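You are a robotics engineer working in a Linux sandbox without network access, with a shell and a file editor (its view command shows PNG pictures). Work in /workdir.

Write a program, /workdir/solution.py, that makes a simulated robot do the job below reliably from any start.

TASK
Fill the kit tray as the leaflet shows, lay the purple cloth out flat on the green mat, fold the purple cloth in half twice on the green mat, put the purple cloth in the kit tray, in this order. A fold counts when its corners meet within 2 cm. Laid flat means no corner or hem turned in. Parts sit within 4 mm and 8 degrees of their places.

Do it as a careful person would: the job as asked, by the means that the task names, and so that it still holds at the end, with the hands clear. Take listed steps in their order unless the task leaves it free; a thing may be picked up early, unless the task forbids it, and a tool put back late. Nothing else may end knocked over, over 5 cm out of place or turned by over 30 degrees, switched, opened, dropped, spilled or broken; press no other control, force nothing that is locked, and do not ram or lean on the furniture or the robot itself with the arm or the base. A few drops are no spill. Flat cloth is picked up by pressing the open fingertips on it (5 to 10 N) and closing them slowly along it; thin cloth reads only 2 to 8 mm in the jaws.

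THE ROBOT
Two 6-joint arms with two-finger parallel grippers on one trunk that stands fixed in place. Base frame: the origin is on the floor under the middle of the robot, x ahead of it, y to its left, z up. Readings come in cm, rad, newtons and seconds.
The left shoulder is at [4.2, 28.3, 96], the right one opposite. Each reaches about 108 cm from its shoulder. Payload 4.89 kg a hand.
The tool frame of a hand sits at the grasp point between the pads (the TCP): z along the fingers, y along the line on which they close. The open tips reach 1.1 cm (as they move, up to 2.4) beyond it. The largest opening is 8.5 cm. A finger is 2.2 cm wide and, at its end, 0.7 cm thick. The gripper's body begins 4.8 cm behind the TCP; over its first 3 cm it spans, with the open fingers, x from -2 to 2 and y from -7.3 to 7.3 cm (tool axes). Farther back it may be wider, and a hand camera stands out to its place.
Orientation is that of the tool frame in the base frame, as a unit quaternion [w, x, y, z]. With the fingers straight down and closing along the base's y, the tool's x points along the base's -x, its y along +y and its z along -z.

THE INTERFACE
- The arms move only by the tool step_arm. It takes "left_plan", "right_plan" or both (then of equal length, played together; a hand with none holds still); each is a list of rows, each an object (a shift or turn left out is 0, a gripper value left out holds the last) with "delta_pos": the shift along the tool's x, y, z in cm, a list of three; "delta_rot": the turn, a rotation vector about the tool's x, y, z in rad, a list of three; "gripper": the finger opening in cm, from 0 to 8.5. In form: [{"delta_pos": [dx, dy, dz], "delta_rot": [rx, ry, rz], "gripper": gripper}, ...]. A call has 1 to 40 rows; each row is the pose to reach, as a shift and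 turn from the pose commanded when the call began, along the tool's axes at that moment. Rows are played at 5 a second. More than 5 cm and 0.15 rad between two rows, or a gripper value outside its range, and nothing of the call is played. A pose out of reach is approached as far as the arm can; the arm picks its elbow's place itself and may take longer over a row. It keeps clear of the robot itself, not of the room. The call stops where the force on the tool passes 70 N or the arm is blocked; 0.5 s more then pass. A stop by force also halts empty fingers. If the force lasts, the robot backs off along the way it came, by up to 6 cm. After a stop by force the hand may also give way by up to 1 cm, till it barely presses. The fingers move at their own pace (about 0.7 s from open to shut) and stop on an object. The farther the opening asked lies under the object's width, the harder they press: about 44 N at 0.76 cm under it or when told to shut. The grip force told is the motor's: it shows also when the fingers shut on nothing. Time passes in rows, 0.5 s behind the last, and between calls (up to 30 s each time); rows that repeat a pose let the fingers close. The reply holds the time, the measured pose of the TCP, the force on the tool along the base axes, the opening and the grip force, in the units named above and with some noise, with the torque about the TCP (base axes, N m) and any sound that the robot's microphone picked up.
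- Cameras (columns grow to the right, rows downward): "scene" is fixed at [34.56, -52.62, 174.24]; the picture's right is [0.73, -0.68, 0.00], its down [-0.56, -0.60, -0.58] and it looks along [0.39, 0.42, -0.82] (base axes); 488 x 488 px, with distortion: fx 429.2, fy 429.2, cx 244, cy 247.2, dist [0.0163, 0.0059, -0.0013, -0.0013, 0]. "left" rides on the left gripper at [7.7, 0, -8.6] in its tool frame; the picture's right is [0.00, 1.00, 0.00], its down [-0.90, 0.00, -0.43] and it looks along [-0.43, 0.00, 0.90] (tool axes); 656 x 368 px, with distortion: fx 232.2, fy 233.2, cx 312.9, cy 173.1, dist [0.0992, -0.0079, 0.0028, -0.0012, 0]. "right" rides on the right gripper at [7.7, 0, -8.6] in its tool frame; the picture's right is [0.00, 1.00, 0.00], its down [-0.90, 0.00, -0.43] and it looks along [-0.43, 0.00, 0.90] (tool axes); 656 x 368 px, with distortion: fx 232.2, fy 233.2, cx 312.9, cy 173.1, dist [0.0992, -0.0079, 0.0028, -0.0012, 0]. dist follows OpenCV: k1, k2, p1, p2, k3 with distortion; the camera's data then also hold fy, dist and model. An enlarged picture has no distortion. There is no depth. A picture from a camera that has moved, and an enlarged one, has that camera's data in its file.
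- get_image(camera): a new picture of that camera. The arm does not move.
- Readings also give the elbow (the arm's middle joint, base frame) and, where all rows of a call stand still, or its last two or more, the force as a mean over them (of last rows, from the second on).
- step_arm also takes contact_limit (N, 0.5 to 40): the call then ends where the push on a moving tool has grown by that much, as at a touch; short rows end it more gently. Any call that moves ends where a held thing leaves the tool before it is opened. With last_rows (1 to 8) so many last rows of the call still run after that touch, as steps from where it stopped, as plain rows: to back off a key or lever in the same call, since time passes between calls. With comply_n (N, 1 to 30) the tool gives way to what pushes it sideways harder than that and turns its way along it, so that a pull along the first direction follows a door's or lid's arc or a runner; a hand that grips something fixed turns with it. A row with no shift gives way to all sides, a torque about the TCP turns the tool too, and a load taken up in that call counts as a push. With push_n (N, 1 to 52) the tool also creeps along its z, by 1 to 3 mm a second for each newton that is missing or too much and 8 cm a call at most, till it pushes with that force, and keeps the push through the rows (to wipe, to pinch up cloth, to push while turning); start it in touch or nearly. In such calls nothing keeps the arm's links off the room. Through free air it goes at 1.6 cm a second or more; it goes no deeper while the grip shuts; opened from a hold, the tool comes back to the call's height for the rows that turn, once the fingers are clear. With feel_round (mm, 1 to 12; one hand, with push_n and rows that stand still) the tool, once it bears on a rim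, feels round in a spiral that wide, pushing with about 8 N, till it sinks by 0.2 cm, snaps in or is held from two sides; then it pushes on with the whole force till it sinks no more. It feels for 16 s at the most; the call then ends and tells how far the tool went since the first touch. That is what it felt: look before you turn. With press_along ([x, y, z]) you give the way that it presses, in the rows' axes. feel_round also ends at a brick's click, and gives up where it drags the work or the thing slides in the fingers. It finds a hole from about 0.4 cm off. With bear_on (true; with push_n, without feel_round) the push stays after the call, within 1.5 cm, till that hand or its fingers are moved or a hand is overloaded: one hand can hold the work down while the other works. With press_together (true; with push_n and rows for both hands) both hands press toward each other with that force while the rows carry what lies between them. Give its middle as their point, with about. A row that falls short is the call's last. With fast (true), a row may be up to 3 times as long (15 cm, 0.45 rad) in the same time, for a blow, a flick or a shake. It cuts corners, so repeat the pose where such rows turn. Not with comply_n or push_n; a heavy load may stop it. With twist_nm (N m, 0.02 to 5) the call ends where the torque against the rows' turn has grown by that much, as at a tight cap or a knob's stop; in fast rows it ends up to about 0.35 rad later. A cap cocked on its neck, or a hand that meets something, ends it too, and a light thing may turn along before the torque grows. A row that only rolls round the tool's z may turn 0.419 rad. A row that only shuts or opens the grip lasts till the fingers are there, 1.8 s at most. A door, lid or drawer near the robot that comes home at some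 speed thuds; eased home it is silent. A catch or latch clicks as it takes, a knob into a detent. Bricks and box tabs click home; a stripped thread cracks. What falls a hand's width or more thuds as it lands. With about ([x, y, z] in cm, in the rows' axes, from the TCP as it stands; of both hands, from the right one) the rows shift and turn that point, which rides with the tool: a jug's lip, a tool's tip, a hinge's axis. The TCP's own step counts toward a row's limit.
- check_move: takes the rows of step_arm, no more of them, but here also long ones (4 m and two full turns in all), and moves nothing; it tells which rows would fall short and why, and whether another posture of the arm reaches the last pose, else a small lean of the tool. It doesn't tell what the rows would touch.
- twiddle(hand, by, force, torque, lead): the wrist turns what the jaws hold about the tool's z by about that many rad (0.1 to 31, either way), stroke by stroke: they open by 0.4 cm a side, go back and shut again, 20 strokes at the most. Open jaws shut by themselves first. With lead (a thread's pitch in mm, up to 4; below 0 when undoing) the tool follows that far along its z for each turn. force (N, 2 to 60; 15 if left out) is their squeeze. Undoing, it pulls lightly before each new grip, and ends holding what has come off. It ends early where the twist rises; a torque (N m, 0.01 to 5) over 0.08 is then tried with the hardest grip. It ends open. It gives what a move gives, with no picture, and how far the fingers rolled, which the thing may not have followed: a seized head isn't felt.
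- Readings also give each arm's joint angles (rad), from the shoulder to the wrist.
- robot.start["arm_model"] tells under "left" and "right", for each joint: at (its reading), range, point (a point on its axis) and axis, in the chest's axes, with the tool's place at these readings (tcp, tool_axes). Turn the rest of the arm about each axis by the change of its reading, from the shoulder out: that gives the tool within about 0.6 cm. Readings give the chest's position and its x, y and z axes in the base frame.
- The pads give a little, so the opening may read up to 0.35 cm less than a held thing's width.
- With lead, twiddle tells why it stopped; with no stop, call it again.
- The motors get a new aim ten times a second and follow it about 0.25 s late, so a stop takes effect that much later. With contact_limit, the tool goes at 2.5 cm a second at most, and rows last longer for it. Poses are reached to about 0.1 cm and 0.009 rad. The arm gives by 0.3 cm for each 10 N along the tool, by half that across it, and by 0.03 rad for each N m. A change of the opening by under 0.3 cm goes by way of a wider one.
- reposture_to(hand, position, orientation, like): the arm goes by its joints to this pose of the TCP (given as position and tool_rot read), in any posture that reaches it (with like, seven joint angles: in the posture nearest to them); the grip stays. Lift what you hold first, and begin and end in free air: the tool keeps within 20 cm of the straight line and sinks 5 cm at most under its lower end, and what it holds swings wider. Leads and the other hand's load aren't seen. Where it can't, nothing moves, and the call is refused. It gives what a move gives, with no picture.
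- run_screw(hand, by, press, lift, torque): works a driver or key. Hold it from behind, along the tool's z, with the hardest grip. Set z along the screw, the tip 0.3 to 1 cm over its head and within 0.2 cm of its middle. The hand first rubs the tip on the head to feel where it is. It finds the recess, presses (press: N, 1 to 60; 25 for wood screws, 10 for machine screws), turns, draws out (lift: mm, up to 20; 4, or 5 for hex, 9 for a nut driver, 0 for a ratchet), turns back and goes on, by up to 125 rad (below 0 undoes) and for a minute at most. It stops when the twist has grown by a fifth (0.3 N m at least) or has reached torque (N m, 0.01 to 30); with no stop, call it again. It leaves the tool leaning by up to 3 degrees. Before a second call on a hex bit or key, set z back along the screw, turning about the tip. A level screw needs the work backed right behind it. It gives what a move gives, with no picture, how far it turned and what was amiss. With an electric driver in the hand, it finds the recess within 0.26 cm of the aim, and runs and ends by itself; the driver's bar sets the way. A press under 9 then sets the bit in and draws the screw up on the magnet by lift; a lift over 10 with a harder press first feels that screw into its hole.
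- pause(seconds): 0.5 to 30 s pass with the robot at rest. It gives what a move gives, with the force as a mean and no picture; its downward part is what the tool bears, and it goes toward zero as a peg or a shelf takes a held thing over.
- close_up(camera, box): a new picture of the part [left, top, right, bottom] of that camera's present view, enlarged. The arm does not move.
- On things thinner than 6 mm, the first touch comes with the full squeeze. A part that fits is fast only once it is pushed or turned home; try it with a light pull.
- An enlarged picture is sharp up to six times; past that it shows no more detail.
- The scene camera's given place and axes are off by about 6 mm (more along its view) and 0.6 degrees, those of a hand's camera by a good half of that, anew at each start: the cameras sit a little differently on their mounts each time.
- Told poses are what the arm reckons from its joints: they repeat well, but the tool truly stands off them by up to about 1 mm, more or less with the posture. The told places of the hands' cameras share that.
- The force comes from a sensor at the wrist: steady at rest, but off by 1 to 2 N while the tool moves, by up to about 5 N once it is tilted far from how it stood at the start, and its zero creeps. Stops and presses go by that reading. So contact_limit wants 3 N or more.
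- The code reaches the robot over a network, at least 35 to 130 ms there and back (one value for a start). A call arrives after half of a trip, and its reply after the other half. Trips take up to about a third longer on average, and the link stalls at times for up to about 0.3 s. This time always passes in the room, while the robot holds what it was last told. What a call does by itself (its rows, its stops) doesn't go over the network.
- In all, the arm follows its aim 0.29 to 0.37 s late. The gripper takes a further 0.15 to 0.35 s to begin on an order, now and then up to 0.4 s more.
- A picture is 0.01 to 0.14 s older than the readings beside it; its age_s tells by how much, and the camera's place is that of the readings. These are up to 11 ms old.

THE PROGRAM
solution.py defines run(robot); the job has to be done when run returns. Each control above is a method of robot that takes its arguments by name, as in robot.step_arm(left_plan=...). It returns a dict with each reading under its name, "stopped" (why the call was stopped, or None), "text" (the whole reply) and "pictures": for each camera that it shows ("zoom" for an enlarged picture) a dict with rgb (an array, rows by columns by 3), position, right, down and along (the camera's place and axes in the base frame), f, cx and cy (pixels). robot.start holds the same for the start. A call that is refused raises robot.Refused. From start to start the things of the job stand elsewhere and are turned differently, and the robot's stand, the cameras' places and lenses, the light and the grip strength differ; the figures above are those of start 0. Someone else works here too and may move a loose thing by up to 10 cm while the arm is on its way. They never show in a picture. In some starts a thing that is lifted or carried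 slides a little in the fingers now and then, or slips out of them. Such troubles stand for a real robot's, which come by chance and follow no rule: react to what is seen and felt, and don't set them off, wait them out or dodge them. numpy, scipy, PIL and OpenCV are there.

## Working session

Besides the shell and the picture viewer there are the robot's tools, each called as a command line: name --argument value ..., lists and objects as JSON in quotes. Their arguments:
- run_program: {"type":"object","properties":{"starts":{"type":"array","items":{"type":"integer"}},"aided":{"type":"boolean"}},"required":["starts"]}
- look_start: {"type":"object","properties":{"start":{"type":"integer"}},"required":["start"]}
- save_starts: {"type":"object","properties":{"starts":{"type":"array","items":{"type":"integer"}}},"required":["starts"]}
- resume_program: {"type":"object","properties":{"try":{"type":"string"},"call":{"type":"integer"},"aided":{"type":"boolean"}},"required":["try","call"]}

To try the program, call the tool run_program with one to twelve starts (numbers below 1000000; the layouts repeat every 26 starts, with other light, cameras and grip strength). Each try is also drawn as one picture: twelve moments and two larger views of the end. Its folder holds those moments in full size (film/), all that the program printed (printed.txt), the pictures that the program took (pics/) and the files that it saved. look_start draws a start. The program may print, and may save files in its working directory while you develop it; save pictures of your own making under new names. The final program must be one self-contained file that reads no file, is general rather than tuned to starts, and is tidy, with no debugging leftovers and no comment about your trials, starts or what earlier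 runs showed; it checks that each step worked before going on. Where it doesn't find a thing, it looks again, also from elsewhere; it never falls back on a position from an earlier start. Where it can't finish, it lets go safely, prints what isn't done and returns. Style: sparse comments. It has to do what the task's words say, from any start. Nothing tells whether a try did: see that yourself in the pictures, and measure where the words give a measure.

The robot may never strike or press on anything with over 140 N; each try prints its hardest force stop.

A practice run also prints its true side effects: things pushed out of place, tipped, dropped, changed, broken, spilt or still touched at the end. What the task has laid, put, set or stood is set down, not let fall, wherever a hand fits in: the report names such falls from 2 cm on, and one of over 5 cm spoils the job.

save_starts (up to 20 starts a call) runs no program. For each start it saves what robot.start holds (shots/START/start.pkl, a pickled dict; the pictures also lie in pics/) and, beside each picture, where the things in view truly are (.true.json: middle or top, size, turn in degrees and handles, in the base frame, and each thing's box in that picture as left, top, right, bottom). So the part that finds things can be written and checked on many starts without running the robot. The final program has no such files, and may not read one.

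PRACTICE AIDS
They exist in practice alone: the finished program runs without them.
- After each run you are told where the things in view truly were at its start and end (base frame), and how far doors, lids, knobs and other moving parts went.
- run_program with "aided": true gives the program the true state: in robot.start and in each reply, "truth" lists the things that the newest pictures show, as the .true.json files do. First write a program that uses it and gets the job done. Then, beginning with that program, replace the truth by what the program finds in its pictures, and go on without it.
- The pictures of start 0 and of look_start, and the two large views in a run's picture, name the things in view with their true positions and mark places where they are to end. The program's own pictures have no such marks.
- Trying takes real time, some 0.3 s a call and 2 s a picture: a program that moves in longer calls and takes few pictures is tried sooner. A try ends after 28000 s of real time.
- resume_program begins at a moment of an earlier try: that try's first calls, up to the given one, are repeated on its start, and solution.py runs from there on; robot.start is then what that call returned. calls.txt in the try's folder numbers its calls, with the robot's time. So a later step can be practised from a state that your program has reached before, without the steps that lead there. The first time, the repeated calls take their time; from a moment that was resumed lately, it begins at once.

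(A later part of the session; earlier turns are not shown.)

```bash
cd /workdir/src; cat base.py dbg.py
```

```text
from copy import copy
from types import SimpleNamespace

import numpy as np
import cv2
from scipy.ndimage import gaussian_filter1d, minimum_filter1d
from scipy.optimize import least_squares
from scipy.spatial.transform import Rotation

HANDS = ("left", "right")
TIP = 2.35
UP = np.array([0.0, 0.0, 1.0])
ARM_RADIUS = 4.5
HAND_SHAPE = np.array([[0, y, z, radius] for y, z, radius in ((1.8, 1.2, 1.3), (2.5, -1.5, 1.5), (3.5, -4.5, 2.2), (3.0, -7.5, 2.5)) for y in (y, -y)]
                      + [[0, 0, -11, 4.0], [7.9, 0, -9.5, 2.2], [5.5, 0, -13, 1.5], [-4.5, 0, -15, 2.3]])


def unit(v):
    v = np.asarray(v, float)
    return v / max(np.linalg.norm(v), 1e-9)


def turn(vector):
    return cv2.Rodrigues(np.asarray(vector, float))[0]


def turn_vector(matrix):
    return Rotation.from_matrix(matrix).as_rotvec()


def heading(angle):
    return np.array([np.cos(angle), np.sin(angle), 0.0])


def wrap(angle, period=2 * np.pi):
    return (angle + period / 2) % period - period / 2


def at(xy, z):
    return np.array([xy[0], xy[1], z], float)


def down_pose(yaw=0.0, lean=0.0, toward=None):
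    """Fingers down, the camera behind them as seen along yaw; the tips lean toward a heading."""
    toward = yaw if toward is None else toward
    return turn(-lean * heading(toward + np.pi / 2)) @ turn(yaw * UP) @ np.diag([-1.0, 1.0, -1.0])


def pose_angles(rot):
    """The yaw and the lean (a level rotation vector) of a tool orientation."""
    axis = np.cross(-UP, rot[:, 2])
    lean = unit(axis) * np.arctan2(np.linalg.norm(axis), -rot[2, 2])
    ahead = -(turn(-lean) @ rot)[:, 0]
    return np.arctan2(ahead[1], ahead[0]), lean


def blend(start, end):
    """Orientations between two, by the way that never winds the wrist through its back."""
    (yaw0, lean0), (yaw1, lean1) = pose_angles(start), pose_angles(end)
    size = abs(yaw1 - yaw0) + np.linalg.norm(lean1 - lean0)
    return size, lambda t: turn(lean0 + t * (lean1 - lean0)) @ down_pose(yaw0 + t * (yaw1 - yaw0))


class Camera:
    def __init__(self, picture, gains=1.0):
        self.rgb = (picture["rgb"] * gains).astype(np.float32)
        self.position = np.array(picture["position"], float)
        self.axes = np.column_stack([picture["right"], picture["down"], picture["along"]]).astype(float)
        self.matrix = np.array([[picture["f"], 0, picture["cx"]], [0, picture.get("fy", picture["f"]), picture["cy"]], [0, 0, 1.0]])
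        self.dist = np.array(picture.get("dist", np.zeros(5)), float)
        self.image = cv2.GaussianBlur(self.rgb, (0, 0), 0.8)

    def fixed(self, fix):
        """The same picture from a camera shifted and turned along its own axes."""
        camera = copy(self)
        camera.position, camera.axes = self.position + self.axes @ fix[:3], self.axes @ turn(fix[3:])
        return camera

    def project(self, points):
        local = (np.asarray(points, float) - self.position) @ self.axes
        depth = np.maximum(local[..., 2], 1e-3)
        x, y = local[..., 0] / depth, local[..., 1] / depth
        if self.dist.any():
            k1, k2, p1, p2, k3 = self.dist
            r2 = np.minimum(x * x + y * y, 4.0)
            gain = 1 + r2 * (k1 + r2 * (k2 + r2 * k3))
            x, y = x * gain + 2 * p1 * x * y + p2 * (r2 + 2 * x * x), y * gain + p1 * (r2 + 2 * y * y) + 2 * p2 * x * y
        return np.stack([x * self.matrix[0, 0] + self.matrix[0, 2], y * self.matrix[1, 1] + self.matrix[1, 2]], -1)

    def rays(self, pixels):
        pixels = np.asarray(pixels, float)
        flat = cv2.undistortPoints(pixels.reshape(-1, 1, 2), self.matrix, self.dist).reshape(-1, 2)
        rays = np.column_stack([flat, np.ones(len(flat))]) @ self.axes.T
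        return (rays / np.linalg.norm(rays, axis=1, keepdims=True)).reshape(pixels.shape[:-1] + (3,))

    def on_level(self, pixels, z):
        rays = self.rays(pixels)
        return self.position + rays * ((z - self.position[2]) / np.minimum(rays[..., 2:], -1e-3))


class Reach:
    """Where an arm's links lie and what it reaches with its elbow up, from the arm's model."""

    def __init__(self, model, chest):
        points = np.array(model["point"]) + chest
        across = np.array(model["axis"][1])
        flat = points - np.outer((points - points[0]) @ across, across)
        wrist = points[5] + np.dot(points[6] - points[5], model["axis"][5]) * np.array(model["axis"][5])
        self.base = points[0]
        self.offset = (wrist - self.base) @ across
        self.upper, self.fore = np.linalg.norm(flat[3] - flat[1]), np.linalg.norm(flat[4] - flat[3])
        self.link = np.linalg.norm(wrist - points[5])
        self.hand = np.linalg.norm(np.array(model["tcp"]) + chest - wrist)

    def bearing(self, point):
        return np.arctan2(point[1] - self.base[1], point[0] - self.base[0])

    def joints(self, position, rot):
        """The arm's azimuth and its three wrist joints, from the hand inward."""
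        wrist = position - self.hand * rot[:, 2]
        azimuth = self.bearing(wrist) - np.arcsin(self.offset / max(np.linalg.norm((wrist - self.base)[:2]), 20))
        across = heading(azimuth + np.pi / 2)
        middle = wrist - self.link * unit(np.cross(rot[:, 2], across))
        return azimuth, wrist, middle, middle - self.offset * across

    def allows(self, position, rot, spare=0.0):
        azimuth, _, _, inner = self.joints(position, rot)
        if abs(rot[:, 2] @ heading(azimuth + np.pi / 2)) > 0.9 or abs(wrap(pose_angles(rot)[0] - azimuth)) > 2.7:
            return False
        return np.linalg.norm(inner - self.base) < self.upper + self.fore - 0.7 - spare

    def spheres(self, position, rot):
        """Rows of x, y, z and radius that cover the hand (first) and the arm up to the elbow."""
        azimuth, wrist, middle, inner = self.joints(position, rot)
        span = min(np.linalg.norm(inner - self.base), self.upper + self.fore - 1e-3)
        bend = np.arccos((self.upper ** 2 + span ** 2 - self.fore ** 2) / (2 * self.upper * span))
        elbow = self.base + self.upper * turn(-bend * heading(azimuth + np.pi / 2)) @ unit(inner - self.base)
        links = ((position - 14 * rot[:, 2], wrist - 3 * rot[:, 2], 4), (wrist, middle + 0.3 * (middle - wrist), 4), (middle, inner + 0.2 * (inner - middle), 5), (inner, elbow, 11))
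        arm = np.vstack([np.linspace(first, last, count) for first, last, count in links])
        return np.vstack([np.column_stack([position + HAND_SHAPE[:, :3] @ rot.T, HAND_SHAPE[:, 3]]), np.column_stack([arm, np.full(len(arm), ARM_RADIUS)])])

    def leaning(self, position, yaw, toward=None, least=0.0, most=0.95, ahead=0.0, spare=0.0):
        """The most upright orientation that reaches position with the point so far ahead of the TCP."""
        toward = self.bearing(position) if toward is None else toward
        for lean in np.arange(least, most, 0.03):
            rot = down_pose(yaw, lean, toward)
            if self.allows(position - ahead * rot[:, 2], rot, spare):
                return rot
        return None

    def nearest(self, position, rot):
        """The pose itself, or else leant about the fingertips until the arm reaches it."""
        tip, across = position + TIP * rot[:, 2], heading(self.bearing(position) + np.pi / 2)
        for lean in np.arange(0, 0.8, 0.01):
            leant = turn(-lean * across) @ rot
            if self.allows(tip - TIP * leant[:, 2], leant):
                return tip - TIP * leant[:, 2], leant
        return position, rot


def gap(first, second):
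    return (np.linalg.norm(first[:, None, :3] - second[:, :3], axis=-1) - first[:, None, 3] - second[:, 3]).min()


class Body:
    def __init__(self, robot):
        self.robot = robot
        self.state = dict(robot.start)
        chest = np.array(self.state["chest position"])
        self.reach = {hand: Reach(robot.start["arm_model"][hand], chest) for hand in HANDS}
        self.last = None

    def p(self, hand):
        return np.array(self.state[hand + "_position"], float)

    def r(self, hand):
        w, x, y, z = self.state[hand + "_tool_rot"]
        return Rotation.from_quat([x, y, z, w]).as_matrix()

    def force(self, hand):
        return np.array(self.state[hand + "_contact_force"], float)

    def opening(self, hand):
        return self.state[hand + "_opening"]

    def step(self, **arguments):
        reply = self.robot.step_arm(**arguments)
        self.state.update(reply)
        self.last = reply
        self.state["stopped"] = reply["stopped"] or next((line for line in reply["text"].splitlines() if "out of reach" in line), None)
        return self.state["stopped"]

    def even(self, paths):
        """The same paths with rows put in wherever a step is too long."""
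        before = {hand: (self.p(hand), self.r(hand)) for hand in paths}
        evened = {hand: [] for hand in paths}
        for i in range(max(len(rows) for rows in paths.values())):
            ends = {hand: rows[min(i, len(rows) - 1)] for hand, rows in paths.items()}
            steps = {hand: (ends[hand][0] - before[hand][0], turn_vector(ends[hand][1] @ before[hand][1].T)) for hand in paths}
            count = 1 + int(max(max(np.linalg.norm(shift) / 4.9, np.linalg.norm(twist) / 0.145) for shift, twist in steps.values()))
            for hand, (shift, twist) in steps.items():
                evened[hand] += [(before[hand][0] + shift * k / count, turn(twist * k / count) @ before[hand][1], ends[hand][2]) for k in range(1, count + 1)]
                before[hand] = ends[hand][:2]
        return evened

    def play(self, paths, **options):
        """paths: per hand, rows of (position, rotation, opening or None) in the base frame."""
        paths = self.even(paths)
        count = max(len(rows) for rows in paths.values())
        for first in range(0, count, 40):
            plans = {}
            for hand, rows in paths.items():
                p, r = self.p(hand), self.r(hand)
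                plan = []
                for i in range(first, min(first + 40, count)):
                    position, rot, grip = rows[min(i, len(rows) - 1)]
                    row = {"delta_pos": (r.T @ (position - p)).tolist(), "delta_rot": turn_vector(r.T @ rot).tolist()}
                    if grip is not None:
                        row["gripper"] = float(grip)
                    plan.append(row)
                plans[hand + "_plan"] = plan
            stopped = self.step(**plans, **options)
            if stopped:
                return stopped
        return None

    def move(self, goals, speed=20.0, **options):
        """goals: per hand, a list of (position, rotation, opening); None keeps a value."""
        paths = {hand: [] for hand in goals}
        now = {hand: (self.p(hand), self.r(hand)) for hand in goals}
        for leg in range(max(len(g) for g in goals.values())):
            ends, count = {}, 1
            for hand, legs in goals.items():
                position, rot, grip = legs[min(leg, len(legs) - 1)]
                position = now[hand][0] if position is None else np.asarray(position, float)
                rot = now[hand][1] if rot is None else rot
                size, between = blend(now[hand][1], rot)
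                ends[hand] = position, rot, grip, between
                count = max(count, int(np.ceil(np.linalg.norm(position - now[hand][0]) * 5 / speed)), int(np.ceil(size / 0.12)))
            for hand, (position, rot, grip, between) in ends.items():
                p = now[hand][0]
                for i in range(1, count + 1):
                    paths[hand].append((*self.reach[hand].nearest(p + (position - p) * i / count, between(i / count)), grip))
                now[hand] = position, rot
        return self.play(paths, **options)

    def go(self, hand, position=None, rot=None, grip=None, **options):
        return self.move({hand: [(position, rot, grip)]}, **options)

    def picture(self, camera, box=None):
        if box is None:
            self.last = self.robot.get_image(camera=camera)
            return Camera(self.last["pictures"][camera])
        self.last = self.robot.close_up(camera=camera, box=[int(round(v)) for v in box])
        return Camera(self.last["pictures"]["zoom"])

import time
T0 = time.time()
LOG = open('log.txt', 'w')
def truth(b, name):
    t = b.last['truth'] if b.last and any(x['name'] == name for x in b.last['truth']) else b.state['truth']
    return [x for x in t if x['name'] == name][0]
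def log(*a):
    print(*a, file=LOG, flush=True)
def say(b, *a, hands=HANDS):
    s = b.state
    log(f"[{time.time()-T0:5.0f}|{s['time_s']:5.0f}]", *a, ('| STOP ' + s['stopped'].replace('out of reach, approached as far as the arm can', 'short').replace('the force on the tool changed by as much as was asked', 'touch').replace('stopped in ', '').split('; the commanded')[0][:130]) if s['stopped'] else '', *[f"| {h[0]} p{np.round(s[h+'_position'],1).tolist()} F{s[h+'_contact_force']} o{s[h+'_opening']} g{s[h+'_grip_force']}" for h in hands])
def zoom_at(b, cam, point, half):
    c = SCENE[0] if cam == 'scene' else b.picture(cam)
    px = c.project(point)
    rad = half * c.matrix[0, 0] / np.linalg.norm(point - c.position)
    h, w = c.rgb.shape[:2]
    x0 = np.clip(px[0] - rad, 0, max(w - 2 * rad, 0)); y0 = np.clip(px[1] - rad, 0, max(h - 2 * rad, 0))
    return b.picture(cam, [x0, y0, min(x0 + 2 * rad, w), min(y0 + 2 * rad, h)])
def ortho(c, centre, half, step=0.1, z=74.3):
    xs = centre[0] + np.arange(half, -half, -step); ys = centre[1] + np.arange(half, -half, -step)
    P = np.stack([*np.meshgrid(xs, ys, indexing='ij'), np.full((len(xs), len(ys)), z)], -1)
    px = c.project(P).astype(np.float32)
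    return cv2.remap(c.rgb, px[..., 0], px[..., 1], cv2.INTER_LINEAR)
COUNT = [0]
def save(name, rgb):
    COUNT[0] += 1
    cv2.imwrite(f'v{COUNT[0]:02d}_{name}.png', np.ascontiguousarray(rgb[:, :, ::-1]))

ARM_MODEL = {'left': {'at': [0.12741, 0.29671, 0.0, 1.6146, 1.91236, 1.57115, 0.12741], 'range': [[-2.96706, 2.96706], [-1.65806, 1.95477], [0.0, 0.0], [0.03491, 2.86234], [-1.15192, 4.76475], [-2.96706, 2.96706], [-3.05433, 3.05433]], 'point': [[6.0, 42.0, 0.0], [4.25, 28.31, 0.0], [4.25, 28.31, 0.0], [18.24, 39.73, 40.64], [54.89, 35.03, 27.55], [53.28, 22.44, 27.55], [63.21, 21.17, 17.56]], 'axis': [[0.0, 0.0, -1.0], [0.127, 0.9919, 0.0], [0.0, 0.0, 0.0], [0.127, 0.9919, 0.0], [-0.127, -0.9919, 0.0], [0.9919, -0.127, 0.001], [-0.001, -0.0002, 1.0]], 'slides': [False, False, False, False, False, False, False], 'tcp': [63.22, 21.17, 3.36], 'tool_axes': [[-1.0, 0.0, -0.001], [0.0, 1.0, 0.0002], [0.001, 0.0002, -1.0]]}, 'right': {'at': [0.15324, 0.1789, 0.0, 1.77203, 1.95058, 1.57045, 0.15359], 'range': [[-2.96706, 2.96706], [-1.65806, 1.95477], [0.0, 0.0], [0.03491, 2.86234], [-1.15192, 4.76475], [-2.96706, 2.96706], [-3.05433, 3.05433]], 'point': [[6.0, -42.0, 0.0], [3.89, -28.36, 0.0], [3.89, -28.36, 0.0], [13.37, -40.15, 41.82], [49.34, -34.6, 27.28], [47.41, -22.05, 27.28], [57.28, -20.52, 17.28]], 'axis': [[0.0, 0.0, 1.0], [-0.1526, 0.9883, 0.0], [0.0, 0.0, 0.0], [-0.1526, 0.9883, 0.0], [0.1526, -0.9883, 0.0], [-0.9883, -0.1526, 0.0004], [-0.0004, 0.0002, -1.0]], 'slides': [False, False, False, False, False, False, False], 'tcp': [57.28, -20.52, 3.07], 'tool_axes': [[-1.0, 0.0004, 0.0004], [0.0004, 1.0, 0.0002], [-0.0004, 0.0002, -1.0]]}}
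SCENE = []
def prepare(robot):
    SCENE.append(Camera((robot.start if 'scene' in robot.start.get('pictures', {}) else robot.get_image(camera='scene'))['pictures']['scene']))
    if 'arm_model' not in robot.start:
        log('no arm model', list(robot.start))
        robot.start['arm_model'] = ARM_MODEL
    if 'left_position' not in robot.start:
        robot.start.update(robot.pause(seconds=0.5))
def draw_outline(c, o, centre, marks=(), own=(), half=30):
    im = ortho(c, centre, half)
    f = lambda p: (int((centre[1] + half - p[1]) * 10), int((centre[0] + half - p[0]) * 10))
    if o is not None:
        for p in o.points[::6]: cv2.circle(im, f(p), 0, (255, 255, 255), -1)
        for t in o.tips:
            cv2.line(im, f(t.point), f(t.point + 2 * t.inward), (255, 0, 0), 2)
            cv2.putText(im, '%d/%d' % (np.degrees(t.angle), np.degrees(t.close)), f(t.point - 2.0 * t.inward + [0, 3]), 0, 0.6, (255, 255, 255), 2)
        cv2.putText(im, 'area %d' % o.area, (5, im.shape[0] - 8), 0, 0.8, (255, 255, 255), 2)
    for p in own: cv2.circle(im, f(p), 8, (255, 255, 0), 2)
    for p in marks: cv2.circle(im, f(p), 7, (0, 255, 255), -1)
    return im

def variant():
    import os
    for k in range(100):
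        try:
            os.mkdir(f'/workdir/tmp/var/{k}'); log('variant', k); return k
        except FileExistsError:
            pass
```

```bash
cd /workdir/src; cat see.py find.py
```

```text
MAT_SIZE = np.array([36.0, 36.0, 0.2])
TABLE_RGB = np.array([122.0, 100.0, 70.0])
FREE_VIEW = 0.14


def smooth(rgb, sigma=1.0):
    return cv2.GaussianBlur(rgb.astype(np.float32), (0, 0), sigma)


def tints(rgb):
    """Red and blue against green, as logarithms, and green itself."""
    r, g, b = np.moveaxis(np.asarray(rgb, float) + 4, -1, 0)
    return np.log(r / g), np.log(b / g), g


def is_mat(rgb):
    red, blue, _ = tints(rgb)
    return (red < -0.22) & (blue < -0.08) & (blue > -0.55)


def is_table(rgb):
    red, blue, _ = tints(rgb)
    return (red > 0.04) & (red < 0.42) & (blue < -0.17) & (blue > -0.62)


def white_balance(rgb):
    """Gains that give the table its usual colour."""
    image = smooth(rgb[:rgb.shape[0] // 2], 2)
    red, blue, _ = tints(image)
    table = (red > 0.04) & (red < 0.45) & (blue < red - 0.38) & (blue > red - 0.75)
    return TABLE_RGB / np.median(image[table], 0) if table.sum() > 500 else np.ones(3)


def box_around(camera, points, margin):
    pixels, size = camera.project(points), np.array(camera.rgb.shape[1::-1])
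    low = np.clip(pixels.min(0) - margin, 0, size - 20)
    return [*low, *np.clip(pixels.max(0) + margin, low + 20, size)]


def sample(image, pixels):
    pixels = np.clip(pixels, -9, 9999).astype(np.float32)
    return cv2.remap(image, pixels[..., 0], pixels[..., 1], cv2.INTER_LINEAR, borderValue=(np.nan,) * 3)


class Place:
    """Where a thing stands: the middle of its foot and its axes."""

    def __init__(self, foot, yaw=0.0, tilt=(0.0, 0.0)):
        self.values = np.array([*foot, yaw, *tilt], float)
        self.foot, self.yaw = self.values[:3], yaw
        self.axes = turn(at(tilt, 0)) @ turn(yaw * UP)

    def __call__(self, points):
        return self.foot + np.asarray(points, float) @ self.axes.T

    def local(self, points):
        return (np.asarray(points, float) - self.foot) @ self.axes

    def changed(self, change):
        values = self.values + change
        return Place(values[:3], values[3], values[4:])


def box_corners(size):
    return np.array([[x, y, z] for z in (0, 1) for x, y in ((-0.5, -0.5), (0.5, -0.5), (0.5, 0.5), (-0.5, 0.5))]) * size


def box_edges(size, spacing=0.5):
    """For an eye in the box's frame: points of its silhouette, their tangents and ways out."""
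    def edges(eye):
        corners, lines = box_corners(size), []
        facing = [np.cross(corners[k] - corners[k - 1 & 3], UP) @ (eye - corners[k]) > 0 for k in range(4)]
        for k in range(4):
            first, last = corners[[k - 1 & 3, k]] + size[2] * UP * (not facing[k])
            count = int(np.linalg.norm(last - first) / spacing)
            lines.append(np.column_stack([np.linspace(first, last, count + 2)[1:-1], np.tile(unit(last - first), (count, 1))]))
        return np.vstack(lines)
    return edges


def find_edges(camera, place, edges, span, slope, sides=None):
    """Local points, picture normals and the pixels at which their edges are seen within span (cm)."""
    lines = edges(place.local(camera.position))
    points = place(lines[:, :3])
    pixels = camera.project(points)
    along = camera.project(place(lines[:, :3] + 0.05 * lines[:, 3:])) - pixels
    normals = along[:, ::-1] * [-1, 1] / np.maximum(np.linalg.norm(along, axis=1, keepdims=True), 1e-9)
    reach = max(2.0, span * camera.matrix[0, 0] / np.linalg.norm(place.foot - camera.position))
    steps = np.arange(-reach - 4, reach + 4.01, 0.5)
    profiles = sample(camera.image, pixels[:, None] + steps[:, None] * normals[:, None])
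    seen = np.isfinite(profiles).all((1, 2)) & ((points - camera.position) @ camera.axes[:, 2] > 3)
    strength = slope(gaussian_filter1d(np.nan_to_num(profiles), 1.6, axis=1, order=1))
    rows, best = np.arange(len(pixels)), strength[:, 8:-8].argmax(1) + 8
    before, peak, after = (strength[rows, best + k] for k in (-1, 0, 1))
    offsets = steps[best] + 0.25 * (before - after) / np.minimum(before - 2 * peak + after, -1e-6)
    seen &= (peak > 1.0) & (peak >= before) & (peak >= after)
    if sides is not None:
        seen &= sides(np.nan_to_num(profiles[rows, best - 7]), np.nan_to_num(profiles[rows, best + 7]))
    return SimpleNamespace(points=lines[seen, :3], normals=normals[seen], pixels=(pixels + offsets[:, None] * normals)[seen], strength=peak[seen], tried=len(lines))


def misses(camera, place, found):
    return ((camera.project(place(found.points)) - found.pixels) * found.normals).sum(1)


def fit_place(cameras, place, edges, slope, loose=(2, 2, 0, 0.2, 0, 0), spans=(1.2, 0.5, 0.2), sides=None):
    """The place whose edges fit the pictures best; support tells the share of edges that were found there."""
    start, loose = place, np.array(loose, float)
    change = np.zeros(6)
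    for span in spans:
        found = [find_edges(camera, place, edges, span, slope, sides) for camera in cameras]
        scales = [np.linalg.norm(place.foot - camera.position) / camera.matrix[0, 0] for camera in cameras]

        def errors(values):
            moved = start.changed(values * loose)
            return np.concatenate([scale * misses(camera, moved, seen) for camera, seen, scale in zip(cameras, found, scales)] + [0.02 * values])

        change = least_squares(errors, change, loss="cauchy", f_scale=0.15 * span).x
        place = start.changed(change * loose)
    place.support = (np.abs(errors(change)[:-6]) < max(0.08, 0.7 * max(scales))).sum() / sum(seen.tried for seen in found)
    return place


def calibrate(views, mat):
    """The mat's place and each hand camera's error on its mount, from the mat's edges in views of (hand, camera)."""
    loose = np.array([5, 5, 5, 0.2] + ([0.35] * 3 + [0.007] * 3) * 2)
    edges, values = box_edges(MAT_SIZE, 0.7), np.zeros(16)

    def unpack(values):
        scaled = values * loose
        return mat.changed(np.append(scaled[:4], [0, 0])), {"left": scaled[4:10], "right": scaled[10:]}

    def errors(values):
        place, fixes = unpack(values)
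        return np.concatenate([misses(camera.fixed(fixes[hand]), place, seen) for (hand, camera), seen in zip(views, found)] + [0.5 * values])

    for span, scale in ((2.2, 3.0), (1.0, 1.0), (0.4, 0.5)):
        place, fixes = unpack(values)
        found = [find_edges(camera.fixed(fixes[hand]), place, edges, span, lambda slope: slope @ [1, -0.8, 0], lambda inner, outer: is_mat(inner) & is_table(outer))
                 for hand, camera in views]
        values = least_squares(errors, values, loss="soft_l1", f_scale=scale).x
    place, fixes = unpack(values)
    place.error, place.count = np.median(np.abs(errors(values))), sum(len(seen.points) for seen in found)
    return place, fixes


TRAY_SIZE, BLOCK_SIZE = np.array([21.6, 28.0, 3.4]), np.array([20.7, 5.4, 4.2])
SLOT, DIVIDER, COMPARTMENT = 10.88, 7.86, -3.02
PARTS = {
    "blue": SimpleNamespace(radius=1.5, body=6.0, top=(0.7, 9.7), hole=-7.6, grip=5.75, tint=lambda red, blue: (red < -0.55) & (blue > 0.15)),
    "green": SimpleNamespace(radius=1.5, body=6.0, top=(1.05, 8.3), hole=-2.2, grip=5.75, tint=lambda red, blue: (red < -0.36) & (blue < -0.52)),
    "yellow": SimpleNamespace(radius=1.2, body=5.8, top=(1.3, 7.2), hole=3.0, grip=5.9, tint=lambda red, blue: (red > 0) & (red < 0.5) & (blue < -0.9)),
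    "red": SimpleNamespace(radius=1.2, body=4.5, top=(1.2, 7.9), hole=7.82, grip=5.7, tint=lambda red, blue: red > 0.75),
}


def arc(radius, z, middle, half, x=0.0):
    angles = middle + np.linspace(-half, half, int(12 * half) + 2)
    cos, sin = np.cos(angles), np.sin(angles)
    return np.column_stack([x + radius * cos, radius * sin, z + 0 * cos, -sin, cos, 0 * cos])


def part_edges(name, hidden=(0, 0)):
    """The foot's near arc, the flanks and the lid's far arc, but for the heights that something hides."""
    part = PARTS[name]

    def edges(eye):
        toward, half = np.arctan2(eye[1], eye[0]), np.arccos(min(part.radius / np.linalg.norm(eye[:2]), 0.95))
        lines = [arc(part.radius, 0.03, toward, 0.9 * half)]
        for side in (1, -1):
            lines.append([[*(part.radius * heading(toward + side * half))[:2], z, 0, 0, side] for z in np.arange(0.3, part.body - 0.2, 0.25)])
        if name != "red":
            lines.append(arc(part.top[0] - 0.02, part.top[1] - 0.02, toward + np.pi, 1.5))
        lines = np.vstack(lines)
        return lines[(lines[:, 2] <= hidden[0]) | (lines[:, 2] >= hidden[1])]
    return edges


def block_edges(holes=PARTS, outer=True):
    def edges(eye):
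        rings = [arc(PARTS[name].radius + 0.07, BLOCK_SIZE[2], 0, 3.05, PARTS[name].hole) for name in holes]
        return np.vstack(rings + [box_edges(BLOCK_SIZE)(eye)] * outer)
    return edges


def any_step(slope):
    return np.linalg.norm(slope, axis=-1)


def brighter_out(slope):
    return 2 * slope[..., 0]


def is_dark(rgb):
    red, blue, green = tints(rgb)
    return (np.abs(red) < 0.22) & (blue > -0.21) & (blue < 0.25) & (green < 0.72 * TABLE_RGB[1])


def is_white(rgb):
    red, blue, green = tints(rgb)
    return (np.abs(red) < 0.14) & (blue > -0.24) & (blue < 0.15) & (green > 0.66 * TABLE_RGB[1])


class Map:
    """A level grid over the table, and pictures as seen on it from above."""

    def __init__(self, low, high, step=0.5):
        self.step = step
        self.points = np.stack(np.meshgrid(*[np.arange(first, last, step) for first, last in zip(low, high)], indexing="ij"), -1)

    def seen(self, camera, z):
        points = np.concatenate([self.points, np.full(self.points.shape[:2] + (1,), z)], -1)
        pixels = camera.project(points)
        image = sample(camera.image, pixels)
        local = (points - camera.position) @ camera.axes
        free = np.isfinite(image).all(-1) & (local[..., 1] < FREE_VIEW * local[..., 2]) & (np.abs(local[..., 0]) < 1.5 * local[..., 2])
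        return np.nan_to_num(image), free

    def rectangle(self, camera, size, level, matches):
        """The likeliest place of a box whose colour matches, with a score up to 1."""
        image, free = self.seen(camera, level + 0.65 * size[2])
        evidence = (free * np.where(matches(image), 1.0, -1.0)).astype(np.float32)
        span = np.arange(-np.ceil(np.linalg.norm(size[:2]) / 2 + 3), np.ceil(np.linalg.norm(size[:2]) / 2 + 3) + 0.01, self.step)
        grid, best = np.stack(np.meshgrid(span, span, indexing="ij"), -1), None
        for yaw in np.arange(0, np.pi, 0.06):
            beyond = (np.abs(grid @ turn(yaw * UP)[:2, :2]) - size[:2] / 2).max(-1)
            inner, ring = beyond < 0, (beyond > 0.5) & (beyond < 2.5)
            scores = cv2.filter2D(evidence, -1, (0.6 * inner / inner.sum() - 0.4 * ring / ring.sum()).astype(np.float32), borderType=cv2.BORDER_CONSTANT)
            cell = np.unravel_index(scores.argmax(), scores.shape)
            if best is None or scores[cell] > best.score:
                best = Place(at(self.points[cell], level), yaw)
                best.score = scores[cell]
        return best

    def part(self, camera, name, level, besides=()):
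        """The likeliest place of an upright part, scored by the area of its colour."""
        part = PARTS[name]
        image, free = self.seen(camera, level + part.body / 2)
        mask = (free & part.tint(*tints(image)[:2])).astype(np.uint8)
        for points in besides:
            hull = cv2.convexHull(((camera.on_level(camera.project(points), level + part.body / 2)[:, :2] - self.points[0, 0]) / self.step)[:, ::-1].astype(np.int32))
            cv2.fillConvexPoly(mask, hull, 0)
        count, labels = cv2.connectedComponents(cv2.dilate(mask, np.ones((int(3 / self.step),) * 2, np.uint8)))
        if count < 2:
            return None
        cells = self.points[(labels == np.bincount((labels * mask).ravel(), minlength=2)[1:].argmax() + 1) & (mask > 0)]
        way = unit(cells.mean(0) - camera.position[:2])
        along, across = cells @ way, cells @ [-way[1], way[0]]
        shrink = (camera.position[2] - level - part.body / 2) / (camera.position[2] - level)
        near = camera.position[:2] @ way + (np.percentile(along, 1) - camera.position[:2] @ way) / shrink
        place = Place(at((near + part.radius) * way + across.mean() * np.array([-way[1], way[0]]), level))
        place.score = len(cells) * self.step ** 2
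        return place


def fit_tray(cameras, place, spans=(1.5, 0.6, 0.2)):
    return fit_place(cameras, place, box_edges(TRAY_SIZE), lambda slope: -slope[..., 2], (2, 2, 0.05, 0.2, 0, 0), spans, lambda inner, outer: ~is_dark(outer))


def facing(camera, place, marks, slope, span):
    """The place or its half turn, whichever has its marks where the picture shows edges."""
    def strength(turned):
        found = find_edges(camera, turned, marks, span, slope)
        return found.strength.sum()
    return max((place, Place(place.foot, wrap(place.yaw + np.pi))), key=strength)


def divider_line(eye):
    return np.array([[x, DIVIDER + 0.12 * side, TRAY_SIZE[2], -side, 0, 0] for x in np.arange(-9, 9, 0.5) for side in (1, -1)])


def fit_block(cameras, place, holes=PARTS):
    return fit_place(cameras, place, block_edges(holes), brighter_out, (1, 1, 0.03, 0.1, 0, 0), (0.4, 0.15))


def fit_part(cameras, place, name, spans=(0.7, 0.3, 0.12)):
    return fit_place(cameras, place, part_edges(name), any_step, (2, 2, 0, 0, 0, 0), spans)
```

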